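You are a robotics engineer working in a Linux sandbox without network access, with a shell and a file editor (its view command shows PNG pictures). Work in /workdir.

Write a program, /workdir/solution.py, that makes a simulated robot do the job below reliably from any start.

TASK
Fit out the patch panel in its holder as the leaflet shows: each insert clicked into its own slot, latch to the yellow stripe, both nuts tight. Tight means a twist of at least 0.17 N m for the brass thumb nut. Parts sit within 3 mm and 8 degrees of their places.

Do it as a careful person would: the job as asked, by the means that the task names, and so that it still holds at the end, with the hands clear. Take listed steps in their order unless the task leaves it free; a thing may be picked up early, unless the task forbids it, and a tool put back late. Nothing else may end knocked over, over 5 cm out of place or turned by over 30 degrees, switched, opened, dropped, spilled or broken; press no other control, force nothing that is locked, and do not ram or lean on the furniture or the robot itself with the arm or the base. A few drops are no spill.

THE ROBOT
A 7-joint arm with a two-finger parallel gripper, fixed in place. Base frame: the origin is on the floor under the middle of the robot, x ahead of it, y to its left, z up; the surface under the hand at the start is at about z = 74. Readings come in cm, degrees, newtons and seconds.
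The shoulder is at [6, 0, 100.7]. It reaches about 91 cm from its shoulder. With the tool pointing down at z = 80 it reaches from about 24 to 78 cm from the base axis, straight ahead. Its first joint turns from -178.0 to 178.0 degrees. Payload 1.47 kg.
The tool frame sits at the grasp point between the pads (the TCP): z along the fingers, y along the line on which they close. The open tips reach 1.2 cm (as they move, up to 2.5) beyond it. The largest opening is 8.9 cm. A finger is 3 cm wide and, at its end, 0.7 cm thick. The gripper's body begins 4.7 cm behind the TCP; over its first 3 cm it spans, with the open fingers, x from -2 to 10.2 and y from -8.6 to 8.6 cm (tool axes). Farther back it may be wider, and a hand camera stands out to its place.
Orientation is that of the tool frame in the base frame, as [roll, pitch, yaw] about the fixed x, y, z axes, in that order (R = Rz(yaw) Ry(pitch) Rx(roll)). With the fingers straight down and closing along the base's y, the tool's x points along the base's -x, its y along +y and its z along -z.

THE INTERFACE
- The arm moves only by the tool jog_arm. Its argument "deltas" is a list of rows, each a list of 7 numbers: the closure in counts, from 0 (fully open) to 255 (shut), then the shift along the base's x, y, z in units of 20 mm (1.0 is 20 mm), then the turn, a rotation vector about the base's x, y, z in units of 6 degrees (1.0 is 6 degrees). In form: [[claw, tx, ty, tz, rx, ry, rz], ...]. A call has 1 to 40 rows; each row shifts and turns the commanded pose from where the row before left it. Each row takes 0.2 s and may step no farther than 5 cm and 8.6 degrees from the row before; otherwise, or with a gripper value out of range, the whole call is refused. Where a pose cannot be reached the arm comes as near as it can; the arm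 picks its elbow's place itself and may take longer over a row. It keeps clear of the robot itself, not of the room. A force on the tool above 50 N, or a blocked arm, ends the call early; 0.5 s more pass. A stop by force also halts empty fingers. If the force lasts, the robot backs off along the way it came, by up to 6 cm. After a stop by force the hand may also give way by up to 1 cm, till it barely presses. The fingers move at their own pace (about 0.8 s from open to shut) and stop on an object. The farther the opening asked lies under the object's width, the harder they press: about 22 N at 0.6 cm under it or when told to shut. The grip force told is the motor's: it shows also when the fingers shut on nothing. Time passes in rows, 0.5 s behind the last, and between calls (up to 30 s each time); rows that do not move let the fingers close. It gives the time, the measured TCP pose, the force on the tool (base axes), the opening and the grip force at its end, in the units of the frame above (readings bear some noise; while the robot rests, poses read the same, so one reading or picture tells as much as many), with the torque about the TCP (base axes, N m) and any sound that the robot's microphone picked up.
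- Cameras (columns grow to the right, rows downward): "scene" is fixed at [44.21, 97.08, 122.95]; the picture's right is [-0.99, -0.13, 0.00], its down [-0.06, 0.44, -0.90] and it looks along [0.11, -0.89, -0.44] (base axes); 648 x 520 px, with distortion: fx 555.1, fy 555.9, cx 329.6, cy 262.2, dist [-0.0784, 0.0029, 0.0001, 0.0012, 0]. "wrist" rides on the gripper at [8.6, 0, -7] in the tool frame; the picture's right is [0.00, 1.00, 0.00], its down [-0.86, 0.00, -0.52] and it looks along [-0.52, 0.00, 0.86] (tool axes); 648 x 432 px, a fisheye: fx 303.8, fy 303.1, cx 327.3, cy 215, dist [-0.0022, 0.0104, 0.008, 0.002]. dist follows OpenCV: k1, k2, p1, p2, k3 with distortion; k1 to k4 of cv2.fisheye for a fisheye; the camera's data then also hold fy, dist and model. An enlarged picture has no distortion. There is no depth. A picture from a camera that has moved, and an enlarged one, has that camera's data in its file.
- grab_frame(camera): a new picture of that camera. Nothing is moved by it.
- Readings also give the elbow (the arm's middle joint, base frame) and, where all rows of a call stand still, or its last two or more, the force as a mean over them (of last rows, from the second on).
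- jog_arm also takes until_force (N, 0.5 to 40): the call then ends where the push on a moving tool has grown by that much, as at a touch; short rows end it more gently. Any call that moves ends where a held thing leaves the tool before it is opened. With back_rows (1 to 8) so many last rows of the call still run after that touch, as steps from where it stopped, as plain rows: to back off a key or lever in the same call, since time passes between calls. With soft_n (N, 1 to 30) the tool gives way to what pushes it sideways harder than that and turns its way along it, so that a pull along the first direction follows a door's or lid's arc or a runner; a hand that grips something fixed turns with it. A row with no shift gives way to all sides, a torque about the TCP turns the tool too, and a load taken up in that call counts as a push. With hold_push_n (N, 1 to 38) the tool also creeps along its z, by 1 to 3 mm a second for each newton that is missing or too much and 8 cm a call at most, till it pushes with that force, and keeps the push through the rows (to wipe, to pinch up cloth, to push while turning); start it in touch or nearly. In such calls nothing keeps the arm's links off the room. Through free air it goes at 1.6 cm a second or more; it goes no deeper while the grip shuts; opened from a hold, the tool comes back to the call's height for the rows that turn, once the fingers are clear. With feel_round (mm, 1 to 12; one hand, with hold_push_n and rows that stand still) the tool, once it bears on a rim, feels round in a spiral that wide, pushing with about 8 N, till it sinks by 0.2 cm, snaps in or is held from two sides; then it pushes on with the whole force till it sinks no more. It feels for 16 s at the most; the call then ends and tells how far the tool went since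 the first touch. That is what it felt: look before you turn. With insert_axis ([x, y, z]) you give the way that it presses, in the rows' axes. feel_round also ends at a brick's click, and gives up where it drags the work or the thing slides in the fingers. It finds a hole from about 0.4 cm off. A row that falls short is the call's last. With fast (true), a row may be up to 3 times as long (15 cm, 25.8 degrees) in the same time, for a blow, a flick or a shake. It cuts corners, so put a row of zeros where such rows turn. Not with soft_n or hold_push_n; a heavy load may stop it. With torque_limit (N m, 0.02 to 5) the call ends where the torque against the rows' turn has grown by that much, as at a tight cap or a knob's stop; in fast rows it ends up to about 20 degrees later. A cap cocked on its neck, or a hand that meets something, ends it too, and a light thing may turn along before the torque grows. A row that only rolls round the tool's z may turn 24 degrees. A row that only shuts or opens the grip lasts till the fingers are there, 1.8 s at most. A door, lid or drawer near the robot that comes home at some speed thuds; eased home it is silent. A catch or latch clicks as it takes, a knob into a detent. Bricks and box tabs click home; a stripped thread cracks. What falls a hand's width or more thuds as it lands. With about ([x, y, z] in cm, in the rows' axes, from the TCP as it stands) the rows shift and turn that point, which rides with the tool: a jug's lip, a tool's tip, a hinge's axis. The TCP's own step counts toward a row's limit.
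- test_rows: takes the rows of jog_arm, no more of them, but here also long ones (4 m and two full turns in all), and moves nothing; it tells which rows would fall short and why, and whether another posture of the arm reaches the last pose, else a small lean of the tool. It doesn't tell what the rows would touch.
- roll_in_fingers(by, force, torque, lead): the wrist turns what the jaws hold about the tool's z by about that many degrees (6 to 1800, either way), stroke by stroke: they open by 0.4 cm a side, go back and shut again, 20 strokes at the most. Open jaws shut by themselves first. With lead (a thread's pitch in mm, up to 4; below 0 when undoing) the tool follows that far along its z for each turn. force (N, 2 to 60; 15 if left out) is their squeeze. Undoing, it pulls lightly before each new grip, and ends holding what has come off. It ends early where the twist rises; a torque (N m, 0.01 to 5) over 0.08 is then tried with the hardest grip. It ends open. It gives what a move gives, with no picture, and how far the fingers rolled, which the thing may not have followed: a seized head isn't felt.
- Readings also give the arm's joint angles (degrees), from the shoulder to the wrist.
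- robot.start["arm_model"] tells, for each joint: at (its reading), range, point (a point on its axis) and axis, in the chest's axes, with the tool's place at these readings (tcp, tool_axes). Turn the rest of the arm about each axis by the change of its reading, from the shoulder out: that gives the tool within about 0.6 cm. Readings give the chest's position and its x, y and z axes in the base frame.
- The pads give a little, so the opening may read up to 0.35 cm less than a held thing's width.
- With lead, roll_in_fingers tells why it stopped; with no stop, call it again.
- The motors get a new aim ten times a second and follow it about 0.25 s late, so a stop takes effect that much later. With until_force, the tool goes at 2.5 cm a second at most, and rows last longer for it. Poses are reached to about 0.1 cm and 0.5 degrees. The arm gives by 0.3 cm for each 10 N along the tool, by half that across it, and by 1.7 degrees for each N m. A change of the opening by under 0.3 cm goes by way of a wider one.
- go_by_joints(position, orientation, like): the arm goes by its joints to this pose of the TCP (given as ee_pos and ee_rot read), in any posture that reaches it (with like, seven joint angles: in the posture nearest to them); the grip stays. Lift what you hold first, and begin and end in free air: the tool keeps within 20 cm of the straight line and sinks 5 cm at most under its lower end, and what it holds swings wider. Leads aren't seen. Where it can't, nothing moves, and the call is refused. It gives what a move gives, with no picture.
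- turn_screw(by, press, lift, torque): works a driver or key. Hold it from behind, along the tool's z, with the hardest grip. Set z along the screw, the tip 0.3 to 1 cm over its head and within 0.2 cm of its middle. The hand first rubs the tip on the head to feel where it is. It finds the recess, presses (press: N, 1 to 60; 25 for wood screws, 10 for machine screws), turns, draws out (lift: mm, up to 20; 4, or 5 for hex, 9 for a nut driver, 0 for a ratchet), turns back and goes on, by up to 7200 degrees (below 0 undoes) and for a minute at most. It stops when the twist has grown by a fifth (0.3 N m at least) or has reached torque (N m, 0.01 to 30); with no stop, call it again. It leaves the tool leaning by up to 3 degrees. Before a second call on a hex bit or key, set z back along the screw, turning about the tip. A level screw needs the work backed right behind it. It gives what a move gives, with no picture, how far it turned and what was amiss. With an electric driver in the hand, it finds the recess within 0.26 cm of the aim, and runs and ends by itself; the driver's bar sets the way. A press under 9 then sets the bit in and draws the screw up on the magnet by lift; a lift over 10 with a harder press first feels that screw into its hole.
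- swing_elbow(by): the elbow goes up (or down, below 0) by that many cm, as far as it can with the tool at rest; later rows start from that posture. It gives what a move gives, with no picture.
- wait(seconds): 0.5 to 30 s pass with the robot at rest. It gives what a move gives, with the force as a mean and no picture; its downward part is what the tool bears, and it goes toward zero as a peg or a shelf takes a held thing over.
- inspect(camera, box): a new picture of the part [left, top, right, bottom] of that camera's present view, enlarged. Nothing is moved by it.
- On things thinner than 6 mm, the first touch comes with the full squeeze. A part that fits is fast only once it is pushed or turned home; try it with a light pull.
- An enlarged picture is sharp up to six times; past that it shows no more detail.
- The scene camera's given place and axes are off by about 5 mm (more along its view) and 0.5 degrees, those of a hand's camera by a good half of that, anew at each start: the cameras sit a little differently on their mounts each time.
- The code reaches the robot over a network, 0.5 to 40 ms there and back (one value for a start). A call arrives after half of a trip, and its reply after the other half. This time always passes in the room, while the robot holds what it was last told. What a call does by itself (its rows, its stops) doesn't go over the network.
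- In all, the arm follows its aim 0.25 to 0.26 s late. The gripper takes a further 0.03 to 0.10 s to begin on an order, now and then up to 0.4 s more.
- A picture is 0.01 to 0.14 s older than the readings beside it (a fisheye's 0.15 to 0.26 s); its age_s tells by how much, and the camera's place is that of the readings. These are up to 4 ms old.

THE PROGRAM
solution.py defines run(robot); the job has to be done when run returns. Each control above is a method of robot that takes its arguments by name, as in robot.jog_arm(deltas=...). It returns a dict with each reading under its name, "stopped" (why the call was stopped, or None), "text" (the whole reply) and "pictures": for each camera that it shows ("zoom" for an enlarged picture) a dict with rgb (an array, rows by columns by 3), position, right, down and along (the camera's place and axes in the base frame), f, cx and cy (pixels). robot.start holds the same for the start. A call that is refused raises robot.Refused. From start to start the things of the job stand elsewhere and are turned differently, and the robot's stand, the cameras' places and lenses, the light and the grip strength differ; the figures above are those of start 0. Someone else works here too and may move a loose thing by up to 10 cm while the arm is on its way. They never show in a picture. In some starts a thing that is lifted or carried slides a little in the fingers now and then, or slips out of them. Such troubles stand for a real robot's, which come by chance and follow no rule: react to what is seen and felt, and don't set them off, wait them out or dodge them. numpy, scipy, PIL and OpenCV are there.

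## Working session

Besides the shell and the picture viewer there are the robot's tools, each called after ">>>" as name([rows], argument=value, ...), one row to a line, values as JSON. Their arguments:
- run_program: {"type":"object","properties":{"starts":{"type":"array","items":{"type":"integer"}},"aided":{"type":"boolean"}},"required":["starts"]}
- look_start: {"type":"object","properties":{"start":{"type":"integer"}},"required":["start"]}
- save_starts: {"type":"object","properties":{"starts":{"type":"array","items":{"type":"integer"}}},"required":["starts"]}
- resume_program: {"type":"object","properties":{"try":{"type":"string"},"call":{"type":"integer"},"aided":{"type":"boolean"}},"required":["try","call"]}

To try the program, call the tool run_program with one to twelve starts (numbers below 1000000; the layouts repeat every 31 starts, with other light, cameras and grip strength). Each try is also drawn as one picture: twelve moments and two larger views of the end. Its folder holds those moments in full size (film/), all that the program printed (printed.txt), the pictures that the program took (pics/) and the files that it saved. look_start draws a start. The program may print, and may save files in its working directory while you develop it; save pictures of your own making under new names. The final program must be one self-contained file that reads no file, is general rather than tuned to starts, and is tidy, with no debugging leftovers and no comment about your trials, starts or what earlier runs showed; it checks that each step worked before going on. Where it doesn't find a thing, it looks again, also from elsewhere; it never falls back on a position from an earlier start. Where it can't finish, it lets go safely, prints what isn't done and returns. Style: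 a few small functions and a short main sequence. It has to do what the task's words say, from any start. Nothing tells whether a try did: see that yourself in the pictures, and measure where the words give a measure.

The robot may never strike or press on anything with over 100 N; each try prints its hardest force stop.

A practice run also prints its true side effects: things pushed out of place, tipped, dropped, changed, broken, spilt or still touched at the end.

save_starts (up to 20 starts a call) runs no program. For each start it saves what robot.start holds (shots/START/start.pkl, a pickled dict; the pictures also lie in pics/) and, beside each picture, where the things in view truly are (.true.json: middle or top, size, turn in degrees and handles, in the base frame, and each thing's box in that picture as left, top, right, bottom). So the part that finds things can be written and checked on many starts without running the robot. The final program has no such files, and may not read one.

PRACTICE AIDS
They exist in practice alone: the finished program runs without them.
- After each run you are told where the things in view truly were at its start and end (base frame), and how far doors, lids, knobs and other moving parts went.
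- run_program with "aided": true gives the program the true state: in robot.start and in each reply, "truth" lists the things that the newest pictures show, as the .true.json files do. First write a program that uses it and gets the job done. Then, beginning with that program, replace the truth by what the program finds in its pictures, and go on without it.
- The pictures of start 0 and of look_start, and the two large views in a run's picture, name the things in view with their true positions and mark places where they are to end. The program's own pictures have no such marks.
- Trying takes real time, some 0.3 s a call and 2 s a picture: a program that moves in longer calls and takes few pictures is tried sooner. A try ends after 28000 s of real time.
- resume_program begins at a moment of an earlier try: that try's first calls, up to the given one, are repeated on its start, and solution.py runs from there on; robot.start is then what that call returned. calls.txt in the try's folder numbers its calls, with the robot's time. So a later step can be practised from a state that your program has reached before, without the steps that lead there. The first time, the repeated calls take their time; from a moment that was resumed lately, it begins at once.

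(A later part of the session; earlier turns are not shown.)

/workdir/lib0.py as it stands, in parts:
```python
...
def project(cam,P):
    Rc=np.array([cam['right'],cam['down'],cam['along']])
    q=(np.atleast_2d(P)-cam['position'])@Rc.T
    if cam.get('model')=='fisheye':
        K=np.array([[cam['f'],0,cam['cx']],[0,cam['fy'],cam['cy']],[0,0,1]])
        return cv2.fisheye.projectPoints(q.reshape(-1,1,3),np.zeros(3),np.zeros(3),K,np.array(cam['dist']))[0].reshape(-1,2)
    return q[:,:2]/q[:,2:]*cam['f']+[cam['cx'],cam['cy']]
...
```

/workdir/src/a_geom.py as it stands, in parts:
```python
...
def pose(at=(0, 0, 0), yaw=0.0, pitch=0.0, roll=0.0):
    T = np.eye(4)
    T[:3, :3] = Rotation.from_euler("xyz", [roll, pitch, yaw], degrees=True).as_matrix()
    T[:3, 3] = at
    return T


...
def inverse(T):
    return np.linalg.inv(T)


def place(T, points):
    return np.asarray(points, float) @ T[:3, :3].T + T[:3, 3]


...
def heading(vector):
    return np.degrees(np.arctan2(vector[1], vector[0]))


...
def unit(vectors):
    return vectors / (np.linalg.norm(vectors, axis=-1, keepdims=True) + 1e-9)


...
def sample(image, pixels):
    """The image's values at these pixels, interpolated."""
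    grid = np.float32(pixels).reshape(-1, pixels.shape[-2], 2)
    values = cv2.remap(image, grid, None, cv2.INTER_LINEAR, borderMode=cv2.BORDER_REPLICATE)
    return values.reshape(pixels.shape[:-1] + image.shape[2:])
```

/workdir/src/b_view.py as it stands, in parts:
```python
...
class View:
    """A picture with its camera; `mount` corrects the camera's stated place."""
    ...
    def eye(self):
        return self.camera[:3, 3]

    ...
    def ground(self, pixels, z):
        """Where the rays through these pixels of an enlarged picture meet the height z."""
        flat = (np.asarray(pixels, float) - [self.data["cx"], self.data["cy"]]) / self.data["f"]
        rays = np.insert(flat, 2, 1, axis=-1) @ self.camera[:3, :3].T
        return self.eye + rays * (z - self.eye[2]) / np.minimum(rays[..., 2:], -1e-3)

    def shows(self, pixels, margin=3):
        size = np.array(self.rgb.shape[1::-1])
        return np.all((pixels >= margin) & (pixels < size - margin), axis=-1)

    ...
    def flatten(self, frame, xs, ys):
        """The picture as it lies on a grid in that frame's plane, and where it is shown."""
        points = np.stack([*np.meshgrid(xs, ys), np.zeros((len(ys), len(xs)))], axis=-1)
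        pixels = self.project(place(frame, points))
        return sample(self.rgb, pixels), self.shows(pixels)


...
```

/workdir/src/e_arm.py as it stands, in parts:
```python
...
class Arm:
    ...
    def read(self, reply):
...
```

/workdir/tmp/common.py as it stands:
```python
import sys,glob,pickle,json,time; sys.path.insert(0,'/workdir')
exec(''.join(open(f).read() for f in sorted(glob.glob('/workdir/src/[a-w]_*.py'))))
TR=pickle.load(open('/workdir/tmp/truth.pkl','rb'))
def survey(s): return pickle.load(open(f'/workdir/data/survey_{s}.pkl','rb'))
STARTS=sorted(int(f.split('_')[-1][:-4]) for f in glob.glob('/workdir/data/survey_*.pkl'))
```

```bash
cd /workdir && cat > src/c_parts.py <<'E'
# ---------------------------------------------------------------- the parts' shapes

SPACING = 0.12


def segment(a, b):
    """Points along an edge, each with the edge's direction."""
    a, b = np.array(a, float), np.array(b, float)
    count = max(round(np.linalg.norm(b - a) / SPACING), 1)
    steps = (np.arange(count)[:, None] + 0.5) / count
    return np.stack([a + steps * (b - a), np.tile(unit(b - a), (count, 1))], axis=1)


def circle(radius, z, x=0.0):
    angles = np.arange(0, 2 * np.pi, SPACING / radius)
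    cos, sin = np.cos(angles), np.sin(angles)
    return np.stack([np.c_[x + radius * cos, radius * sin, z + 0 * cos],
                     np.c_[-sin, cos, 0 * cos]], axis=1)


def box(x, y, z):
    """A box's two corners; a single number is a half width."""
    return np.transpose([(-span, span) if np.isscalar(span) else span for span in (x, y, z)])


def corners(box):
    return np.array(list(product(*box.T)))


class Blocks:
    """A shape made of boxes."""

    def __init__(self, boxes, rings=()):
        self.boxes = np.array(boxes)
        self.hull = np.concatenate([corners(b) for b in boxes])
        edges = [segment(a, b) for block in boxes for a, b in combinations(corners(block), 2)
                 if np.sum(a != b) == 1]
        self.edges = np.concatenate(edges + list(rings))

    def outline(self, eye):
        """The edges that are seen from that point."""
        points = self.edges[:, :1]
        rays = eye - points + 1e-9
        near = (self.boxes[:, 0] + 0.01 - points) / rays
        far = (self.boxes[:, 1] - 0.01 - points) / rays
        enter, leave = np.minimum(near, far).max(axis=-1), np.maximum(near, far).min(axis=-1)
        return self.edges[~np.any((enter < leave) & (leave > 0), axis=1)]


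class Tube:
    """A round shape with a hole along its z."""

    def __init__(self, radius, hole, height):
        self.radius, self.height = radius, height
        self.ends = [(circle(radius, z), circle(hole, z)) for z in (0, height)]
        self.hull = np.concatenate([rim[:, 0] for rim, _ in self.ends])

    def outline(self, eye):
        edges = []
        for (rim, hole), facing in zip(self.ends, (eye[2] < 0, eye[2] > self.height)):
            edges += [rim, hole] if facing else [rim[rim[:, 0, :2] @ eye[:2] > self.radius ** 2]]
        spread = np.arccos(min(self.radius / np.hypot(*eye[:2]), 1))
        for angle in np.arctan2(eye[1], eye[0]) + (np.array([-spread, spread]) if spread else []):
            x, y = self.radius * np.cos(angle), self.radius * np.sin(angle)
            edges.append(segment((x, y, 0), (x, y, self.height)))
        return np.concatenate(edges)


# Each part stands on its origin; an insert's latch is at +y; the bar's origin is one hole.
NOSE = box(0.735, 0.815, (0, 0.9))
TEETH = [box(x, (y - 0.165, y + 0.165), (2.6, 3.3))
         for x in ((-0.83, -0.35), (0.35, 0.83)) for y in 0.41 * np.arange(-2, 3)]
SHAPES = {
    "jack": Blocks([NOSE, box(0.85, 1.05, (0.9, 2.6)), box(0.4, (1.05, 1.22), (0.9, 2.1)), *TEETH]),
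    "blank": Blocks([NOSE, box(0.85, 1.05, (0.9, 1.2)), box(0.4, (1.05, 1.22), (0.9, 1.2)),
                     box(0.7, 0.6, (1.2, 2.5))]),
    "spacer": Tube(0.7, 0.37, 3.6),
    "nut": Tube(1.2, 0.33, 1.4),
    "bar": Blocks([box((-1, 23.6), 0.7, (0, 1))], [circle(0.35, 1, x) for x in (0, 22.6)]),
}


@dataclass(eq=False)
class Part:
    kind: str
    pose: np.ndarray
    colour: str = ""
    match: float = 0.0

    @property
    def name(self):
        return f"{self.colour} {self.kind}".strip()

    @property
    def hull(self):
        return place(self.pose, SHAPES[self.kind].hull)

    @property
    def middle(self):
        return (self.hull.min(axis=0) + self.hull.max(axis=0)) / 2


# ---------------------------------------------------------------- finding the parts

def drawn(view, kind, T):
    """A part's visible edges in the picture: their points, pixels and normals."""
    edges = SHAPES[kind].outline(place(inverse(T), view.eye))
    pixels = view.project(place(T, edges[:, 0]))
    along = view.project(place(T, edges[:, 0] + 0.01 * edges[:, 1])) - pixels
    keep = np.linalg.norm(along, axis=-1) > 0.003 * view.scale(T[:3, 3])
    return edges[keep, 0], pixels[keep], unit(along[keep, ::-1] * (-1, 1))


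class Edges:
    """The sharp edges of a picture; soft shadows are left out."""

    def __init__(self, view, blur):
        self.view = view
        image = np.log(view.rgb + 12)
        image = cv2.GaussianBlur(image, (0, 0), blur) - cv2.GaussianBlur(image, (0, 0), 3 * blur)
        x, y = (cv2.Sobel(image, -1, *order) * blur / 2 for order in ((1, 0), (0, 1)))
        self.tensor = np.stack([x * x, x * y, y * y], axis=-1).mean(axis=2)

    @staticmethod
    def across(tensor, normals):
        x, y = normals[..., 0], normals[..., 1]
        return tensor[..., 0] * x * x + 2 * tensor[..., 1] * x * y + tensor[..., 2] * y * y

    def strength(self, tensor, normals):
        """From 0 to 1: how clearly an edge with that normal runs here."""
        across, whole = self.across(tensor, normals), tensor[..., 0] + tensor[..., 2]
        return (across / (whole + 1e-9)) ** 4 * across / (across + 0.05 ** 2)

    def rate(self, kind, T):
        """How clearly each visible edge point of a part shows."""
        _, pixels, normals = drawn(self.view, kind, T)
        shown = self.view.shows(pixels)
        if shown.sum() < 30:
            return np.zeros(30)
        return self.strength(sample(self.tensor, pixels[shown]), normals[shown])

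    def refine(self, kind, T, moved, count, reaches):
        """Pulls a part's edges onto the picture's; moved(T, x) makes `count` changes to T."""
        scale = self.view.scale(T[:3, 3])
        for reach in reaches:
            points, pixels, normals = drawn(self.view, kind, T)
            steps = np.linspace(-reach, reach, 21) * scale
            line = sample(self.tensor, pixels[:, None] + steps[:, None] * normals[:, None])
            clear = self.strength(line, normals[:, None]) * self.view.shows(pixels)[:, None]
            peaks = clear * self.across(line, normals[:, None]) ** 0.25
            best = (peaks * np.exp(-0.5 * (steps / steps[-1]) ** 2)).argmax(axis=1)
            weights = clear[np.arange(len(best)), best] * (best % 20 > 0)

            def errors(x):
                shifts = self.view.project(place(moved(T, x), points)) - pixels
                misses = np.sum(shifts * normals, axis=1) - steps[best]
                return np.r_[weights * misses / (0.3 * steps[-1]), 0.3 * x]

            T = moved(T, least_squares(errors, np.zeros(count), loss="cauchy", max_nfev=8).x)
        return T


def on_table(T, x):
    """T shifted on the table and turned about its origin (x[2] in tens of degrees)."""
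    return pose(T[:3, 3] + (x[0], x[1], 0), 10 * x[2]) @ pose(-T[:3, 3]) @ T


class Finder(Edges):
    """Finds parts on the table in an enlarged picture."""

    def __init__(self, view, table):
        self.table = table
        self.unit = view.scale(view.ground((324, 324), table))
        super().__init__(view, max(self.unit / 24, 0.9))
        angles = np.arange(12) * np.pi / 12
        size = 2 * round(0.05 * self.unit) + 1
        self.maps = np.stack([
            cv2.blur(cv2.dilate(self.strength(self.tensor, normal), np.ones((size, size))), (3, 3))
            for normal in np.float32(np.c_[np.cos(angles), np.sin(angles)])])

    def search(self, kind, pixel, stance=np.eye(4)):
        """The pose of that kind of part that fits best around the pixel."""
        view, best = self.view, (-np.inf, None)
        shifts = np.round(np.arange(-12, 13) * 0.1 * self.unit).astype(int)
        height = 0.6 * Part(kind, stance).hull[:, 2].max()
        origin = view.ground(pixel, self.table + height) - (0, 0, height)
        for yaw in SEARCH_YAWS[kind]:
            T = pose(origin, yaw) @ stance
            points, pixels, normals = drawn(view, kind, T)
            keep = np.flatnonzero(points[:, 0] < 3.5)[::2]
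            bins = np.round(np.arctan2(*normals[keep].T[::-1]) * 12 / np.pi).astype(int) % 12
            columns, rows = np.clip(np.round(pixels[keep].T)[..., None] + shifts, 0, 647).astype(int)
            total = (self.maps[bins[:, None, None], rows[:, :, None], columns[:, None]] - 0.4).sum(0)
            row, column = np.unravel_index(total.argmax(), total.shape)
            if total.max() > best[0]:
                found = view.ground(view.project(origin) + shifts[[column, row]], self.table)
                best = (total.max(), pose(found, yaw) @ stance)
        return best

    def fit(self, kind, T):
        T = self.refine(kind, T, on_table, 3, (0.25, 0.15, 0.1, 0.07))
        return Part(kind, T, match=self.rate(kind, T).mean())

    def blobs(self):
        """How much each pixel's surroundings look like a small thing with edges all round."""
        whole = self.tensor[..., :1] + self.tensor[..., 2:]
        xx, xy, yy = cv2.split(cv2.GaussianBlur(self.tensor / (whole + 0.06 ** 2) * (whole > 0.03 ** 2), (0, 0), 0.7 * self.unit))
        return (xx + yy) / 2 - np.hypot((xx - yy) / 2, xy)


SEARCH_YAWS = {"jack": range(0, 180, 6), "blank": range(0, 180, 6), "spacer": [0], "nut": [0],
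               "bar": range(0, 360, 6)}


E
cat > tmp/f1.py <<'E'
exec(open('tmp/common.py').read())
KN={'jack':'jack','blank':'blank','spacer':'spacer','nut':'nut','cable bar':'bar'}
def truth(s):
    out=[]
    for t in TR[s%31]:
        k=[v for n,v in KN.items() if n in t['name']]
        if not k: continue
        k=k[0]; T=pose((*t['centre'][:2],74),t['yaw'])
        if k in('jack','blank'): T=T@pose((0,-.08,0))
        if k=='bar':
            out.append(Part(k,T@pose((11.3,0,0),180))); T=T@pose((-11.3,0,0))
        out.append(Part(k,T,t['name'].split()[0] if k=='jack' else ''))
    return out
if __name__=='__main__':
  for s in map(int,sys.argv[1:]):
    d=survey(s); table=d['panel'][2,3]-2.2
    for i,p in enumerate(d['tiles']):
        v=View(p,d['mount']); t0=time.time(); F=Finder(v,table); B=F.blobs(); t1=time.time()
        for q in truth(s):
            px=v.project(place(q.pose,(0,0,.6*(q.hull[:,2].max()-74))))
            if not v.shows(px,35): continue
            x,y=px.astype(int); w=B[y-25:y+26,x-25:x+26]; r,c=np.unravel_index(w.argmax(),w.shape); pk=np.array([x-25+c,y-25+r])
            t2=time.time(); out=[]
            for k in SHAPES:
                tot,T=F.search(k,pk); f=F.fit(k,T); ra=F.rate(k,f.pose)
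                out.append('%s%s %.0f %.2f'%('*' if k==q.kind else '',k[:2],tot,f.match))
                if k==q.kind: e=(*(f.pose-q.pose)[:2,3],(heading(f.pose[:3,0])-heading(q.pose[:3,0])+90)%180-90 if k not in('nut','spacer') else 0)
            print(s,i,'%-12s'%q.name,'%.3f %.1f'%(w.max(),np.linalg.norm(pk-px)/F.unit),np.round(e,2),' | '.join(out),round(time.time()-t2,2))
E
python tmp/f1.py 25 17
```

```text
25 0 spacer       0.217 1.8 [-0.06 -0.08  0.  ] ja 105 0.44 | bl 35 0.43 | *sp 14 0.66 | nu 21 0.41 | ba 20 0.12 0.55
25 0 red jack     0.365 0.9 [ 0.04 -0.03 -0.37] *ja 111 0.52 | bl 31 0.35 | sp 14 0.29 | nu 20 0.38 | ba 11 0.20 0.54
25 0 orange jack  0.351 0.6 [-0.04 -0.04 -0.78] *ja 106 0.43 | bl 37 0.40 | sp 17 0.34 | nu 23 0.44 | ba 25 0.12 0.52
25 0 nut          0.249 0.6 [ 0.03 -0.05  0.  ] ja -19 0.18 | bl 13 0.33 | sp 1 0.27 | *nu 33 0.77 | ba -2 0.10 0.53
25 1 blue jack    0.328 0.1 [ 0.09 -0.08  0.31] *ja 101 0.54 | bl 37 0.43 | sp 17 0.34 | nu 17 0.43 | ba 20 0.21 0.54
25 1 yellow jack  0.343 0.2 [ 0.05 -0.1   0.54] *ja 95 0.46 | bl 34 0.34 | sp 11 0.24 | nu 16 0.31 | ba 9 0.13 0.51
25 1 red jack     0.343 0.6 [ 0.08  0.   -1.37] *ja 107 0.44 | bl 40 0.33 | sp 21 0.31 | nu 24 0.42 | ba 21 0.11 0.51
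25 1 nut          0.269 0.3 [ 0.07 -0.03  0.  ] ja -4 0.21 | bl 21 0.33 | sp 4 0.29 | *nu 35 0.78 | ba 4 0.12 0.57
25 2 bar          0.129 0.3 [-0.05 -0.02 -2.41] ja -33 0.13 | bl -7 0.25 | sp 1 0.19 | nu -2 0.24 | *ba 25 0.41 0.53
25 2 bar          0.128 0.3 [-0.04 -0.03  2.44] ja -25 0.13 | bl 3 0.29 | sp -1 0.17 | nu -3 0.19 | *ba 26 0.41 0.55
25 2 blank        0.243 0.5 [ 0.03 -0.06 -0.05] ja 8 0.22 | *bl 50 0.64 | sp 4 0.22 | nu 12 0.32 | ba 6 0.09 0.52
25 2 blank        0.242 0.4 [-0.   -0.05 -0.04] ja 11 0.22 | *bl 53 0.63 | sp 9 0.30 | nu 14 0.29 | ba 3 0.10 0.52
25 3 bar          0.277 0.5 [ 0.07 -0.04 -0.19] ja 3 0.33 | bl 17 0.50 | sp 7 0.35 | nu -2 0.30 | *ba 38 0.96 0.5
25 3 green jack   0.385 0.8 [ 0.01 -0.03  1.16] *ja 127 0.55 | bl 43 0.41 | sp 18 0.38 | nu 22 0.42 | ba 20 0.12 0.52
25 3 white jack   0.330 0.9 [-0.03 -0.04 -0.38] *ja 87 0.43 | bl 24 0.31 | sp 15 0.24 | nu 13 0.28 | ba 27 0.32 0.53
25 4 bar          0.296 0.8 [ 0.01 -0.04 -0.01] ja 2 0.32 | bl 15 0.49 | sp 7 0.35 | nu -3 0.22 | *ba 39 0.91 0.49
25 4 spacer       0.193 0.7 [-0.03 -0.04  0.  ] ja -24 0.17 | bl -3 0.24 | *sp 21 0.63 | nu -9 0.18 | ba 4 0.09 0.52
25 4 white jack   0.330 0.5 [-0.02 -0.07  1.52] *ja 130 0.55 | bl 40 0.45 | sp 17 0.35 | nu 18 0.38 | ba 17 0.13 0.51
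25 4 nut          0.254 0.8 [ 0.04 -0.09  0.  ] ja -16 0.19 | bl 15 0.34 | sp 1 0.27 | *nu 34 0.78 | ba 1 0.09 0.54
25 5 bar          0.182 0.6 [-0.03 -0.04 -0.12] ja -17 0.14 | bl 11 0.31 | sp 2 0.24 | nu 1 0.31 | *ba 34 0.82 0.54
25 5 nut          0.274 0.4 [ 0.03 -0.09  0.  ] ja -5 0.23 | bl 22 0.36 | sp 6 0.27 | *nu 35 0.80 | ba 3 0.09 0.52
17 0 bar          0.252 0.5 [-0.09 -0.01  0.12] ja -18 0.23 | bl 9 0.41 | sp 8 0.29 | nu 2 0.27 | *ba 42 0.89 0.59
17 0 blank        0.224 0.6 [-0.08  0.01 -0.05] ja -8 0.17 | *bl 49 0.64 | sp 3 0.21 | nu 11 0.31 | ba 6 0.09 0.59
17 0 orange jack  0.360 0.7 [-0.04 -0.01  0.12] *ja 97 0.47 | bl 32 0.46 | sp 11 0.27 | nu 16 0.37 | ba 10 0.34 0.54
17 1 bar          0.157 0.4 [-0.12  0.01  0.08] ja -9 0.22 | bl 12 0.35 | sp 1 0.28 | nu 1 0.22 | *ba 41 0.85 0.63
17 1 orange jack  0.321 0.5 [-0.05  0.02 -0.4 ] *ja 120 0.45 | bl 41 0.42 | sp 17 0.31 | nu 23 0.44 | ba 16 0.09 0.54
17 2 bar          0.147 0.4 [-0.07 -0.    0.1 ] ja -21 0.13 | bl 7 0.30 | sp -0 0.23 | nu 0 0.30 | *ba 31 0.71 0.54
17 2 bar          0.130 0.4 [-0.11 -0.    0.1 ] ja -36 0.14 | bl -7 0.22 | sp -1 0.19 | nu -2 0.26 | *ba 29 0.71 0.52
17 2 spacer       0.223 0.3 [-0.04  0.04  0.  ] ja -7 0.24 | bl 15 0.34 | *sp 29 0.75 | nu -3 0.23 | ba 8 0.13 0.51
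17 2 spacer       0.163 0.7 [-0.12  0.09  0.  ] ja -13 0.18 | bl -1 0.25 | *sp 24 0.63 | nu -6 0.19 | ba 11 0.11 0.54
17 2 yellow jack  0.367 0.2 [-0.03 -0.01  1.28] *ja 79 0.44 | bl 30 0.29 | sp 10 0.19 | nu 15 0.33 | ba 7 0.06 0.52
17 2 blank        0.171 0.6 [-0.02  0.06 -0.6 ] ja 15 0.28 | *bl 49 0.62 | sp 14 0.35 | nu 5 0.25 | ba 13 0.16 0.55
17 2 red jack     0.358 0.7 [-0.03  0.07 -0.57] *ja 101 0.45 | bl 34 0.36 | sp 13 0.38 | nu 21 0.43 | ba 10 0.14 0.55
17 2 nut          0.259 0.4 [ 0.01 -0.02  0.  ] ja -11 0.21 | bl 19 0.32 | sp 4 0.28 | *nu 34 0.78 | ba 2 0.15 0.54
17 3 bar          0.277 0.6 [-0.03 -0.02  0.08] ja 7 0.37 | bl 21 0.58 | sp 8 0.40 | nu -4 0.28 | *ba 39 0.94 0.49
17 3 nut          0.271 0.7 [-0.06  0.05  0.  ] ja -8 0.16 | bl 17 0.32 | sp 6 0.28 | *nu 31 0.72 | ba 6 0.36 0.53
17 4 green jack   0.347 0.1 [0.02 0.06 0.34] *ja 59 0.53 | bl 36 0.51 | sp 6 0.24 | nu 12 0.31 | ba 9 0.14 0.5
17 4 white jack   0.276 0.2 [-0.07  0.01  0.97] *ja 91 0.48 | bl 32 0.44 | sp 14 0.35 | nu 15 0.38 | ba 19 0.17 0.53
17 4 nut          0.253 0.7 [-0.03  0.07  0.  ] ja -9 0.19 | bl 15 0.32 | sp 5 0.29 | *nu 33 0.72 | ba 14 0.38 0.53
17 5 yellow jack  0.354 0.7 [-0.03 -0.01  0.76] *ja 89 0.43 | bl 33 0.40 | sp 12 0.22 | nu 17 0.32 | ba 9 0.28 0.5
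17 5 blank        0.231 0.4 [-0.01  0.04  0.15] ja 9 0.22 | *bl 50 0.63 | sp 7 0.27 | nu 12 0.32 | ba 4 0.26 0.52
17 5 green jack   0.325 0.6 [-0.16 -0.09 29.66] *ja 104 0.30 | bl 38 0.36 | sp 22 0.32 | nu 23 0.43 | ba 24 0.07 0.53
```

```bash
cd /workdir && cat > tmp/t2.py <<'E'
exec(open('tmp/common.py').read())
L=[]
for s in (29,17,27,8,2,6,4,26):
    d=survey(s); L.append(cv2.resize(d['tiles'][4]['rgb'][:,:,::-1],(480,480),interpolation=cv2.INTER_AREA)); cv2.putText(L[-1],str(s),(5,20),0,.7,(255,0,255),2)
cv2.imwrite('tmp/s1.png',np.vstack([np.hstack(L[:4]),np.hstack(L[4:])]))
L=[cv2.resize(survey(s)['leaf']['rgb'][::-1,::-1,::-1],(400,400),interpolation=cv2.INTER_AREA) for s in STARTS[:12]]
cv2.imwrite('tmp/s2.png',np.vstack([np.hstack(L[:4]),np.hstack(L[4:8]),np.hstack(L[8:])]))
E
python tmp/t2.py
```

```text
(no output)
```

View /workdir/tmp/s1.png

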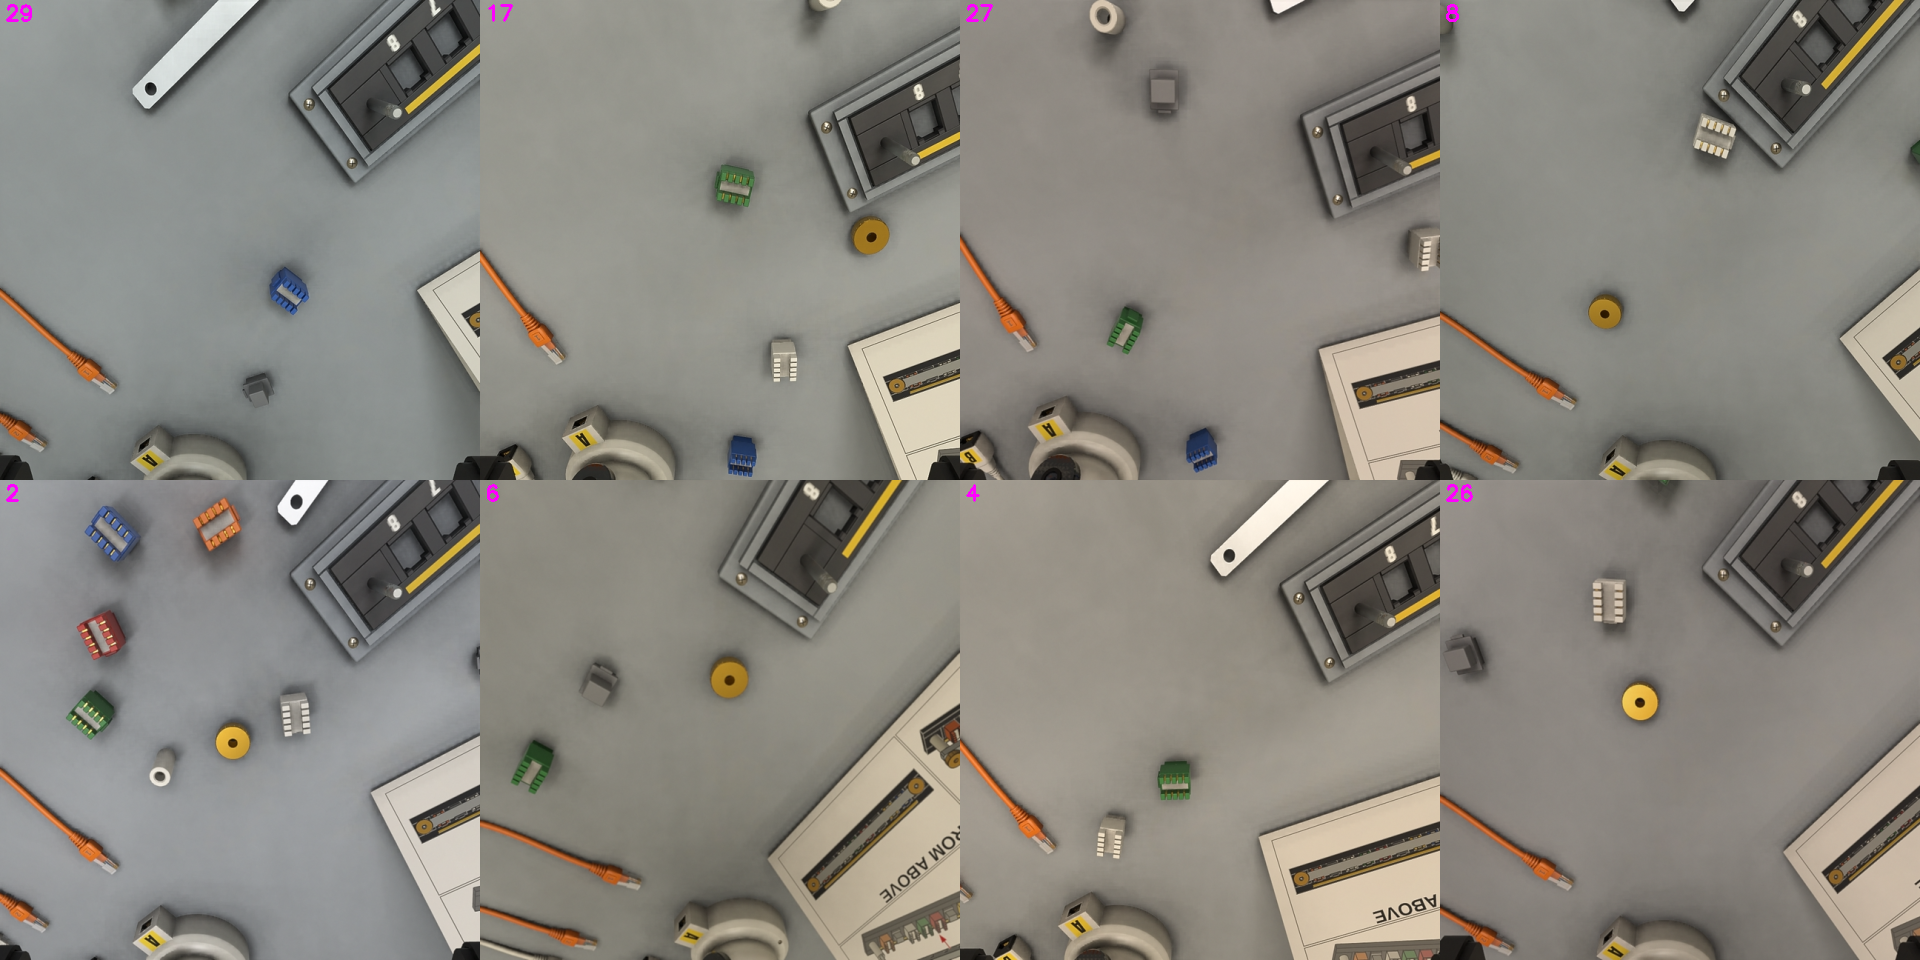

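View /workdir/tmp/s2.png

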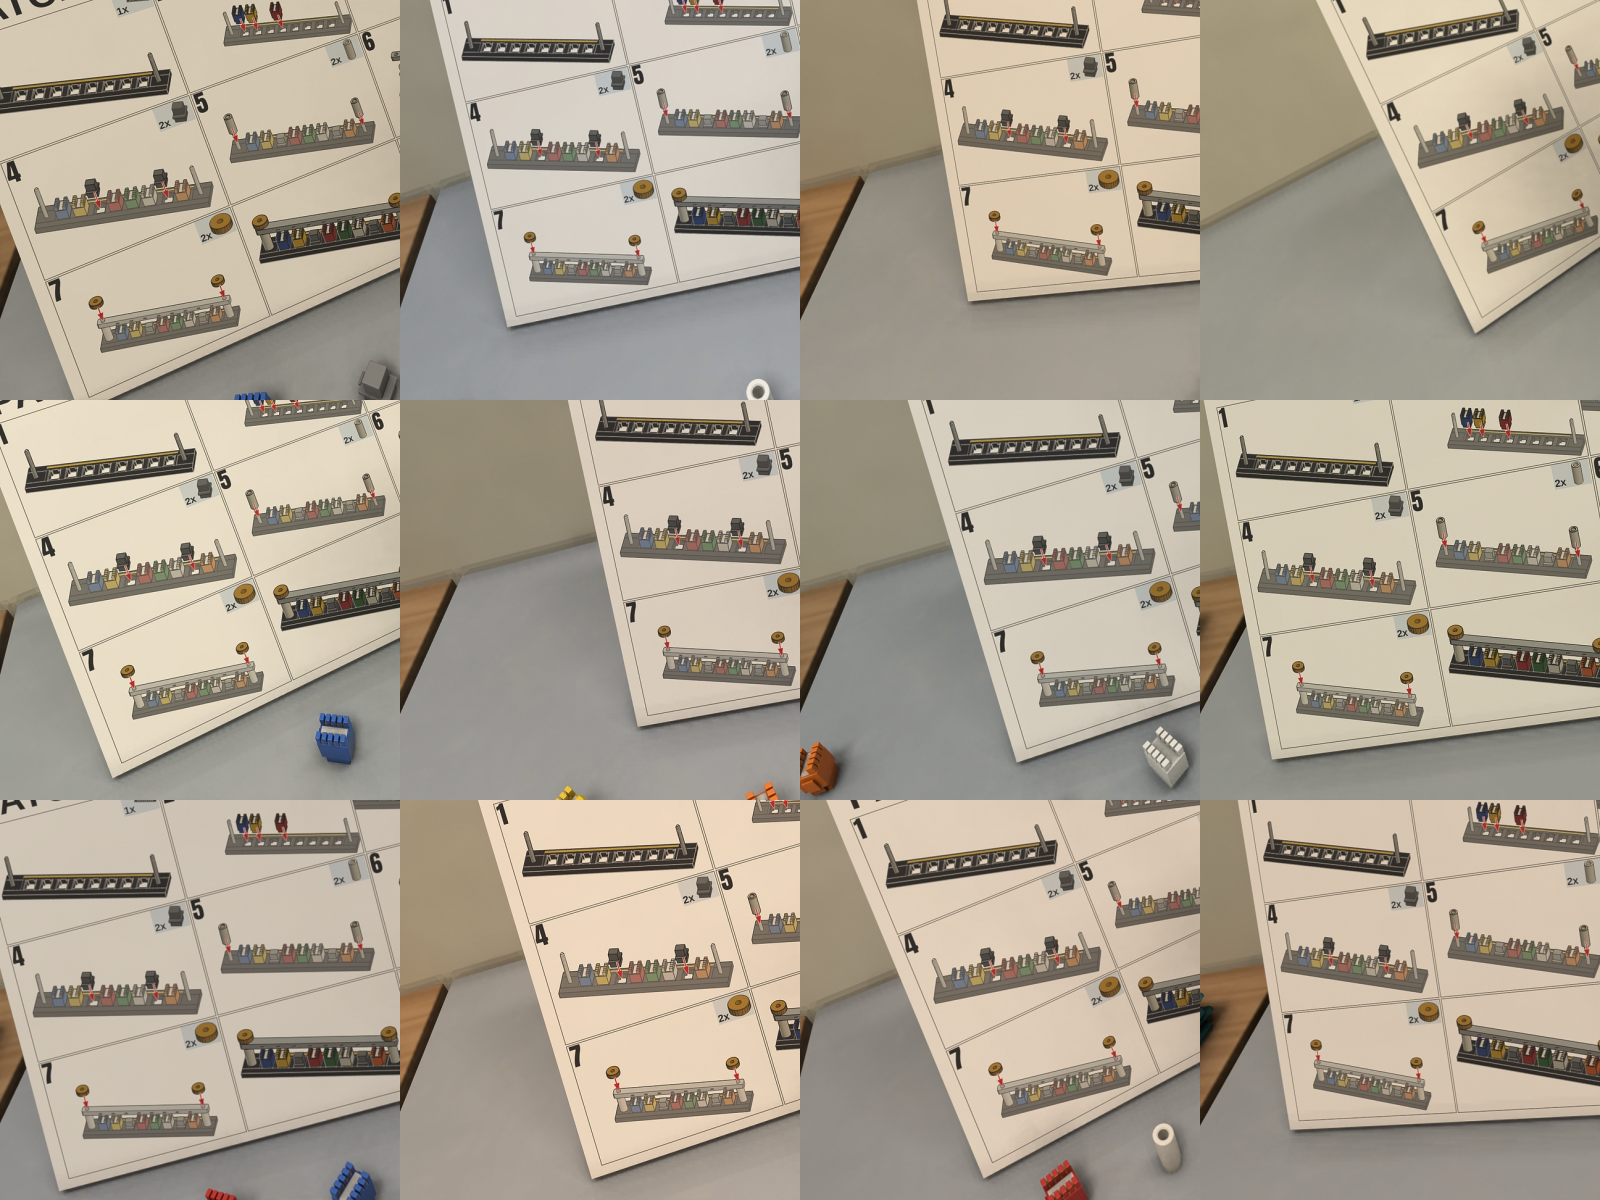

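```bash
cd /workdir && cat > tmp/t3.py <<'E'
exec(open('tmp/common.py').read())
import dev
d=survey(25); P=d['panel']; L=[]
for v,z in ((d['views'][1],-1.7),(d['views'][2],-1.7),(d['views'][1],-.5),(d['views'][2],-.5)):
    v=View(v,d['mount']); xs=np.arange(-16,-8,.02); ys=np.arange(5,-5,-.02)
    f,_=v.flatten(P@pose((0,0,z)),xs,ys); f=np.ascontiguousarray(f[:,:,::-1].astype(np.uint8))
    for x in range(-16,-8): cv2.line(f,(int((x+16)/.02),0),(int((x+16)/.02),500),(255,255,0),1)
    for y in range(-5,5): cv2.line(f,(0,int((5-y)/.02)),(400,int((5-y)/.02)),(255,255,0),1)
    L.append(f)
for v,z in ((d['tiles'][0],-1.7),(d['tiles'][3],-1.7),(d['tiles'][0],-.5),(d['tiles'][3],-.5)):
    v=View(v,d['mount'])
    f,_=v.flatten(P@pose((0,0,z)),xs,ys); f=np.ascontiguousarray(f[:,:,::-1].astype(np.uint8))
    for x in range(-16,-8): cv2.line(f,(int((x+16)/.02),0),(int((x+16)/.02),500),(255,255,0),1)
    for y in range(-5,5): cv2.line(f,(0,int((5-y)/.02)),(400,int((5-y)/.02)),(255,255,0),1)
    L.append(f)
cv2.imwrite('tmp/s1.png',np.hstack(L[4:]))
E
python tmp/t3.py
```

```text
(no output)
```

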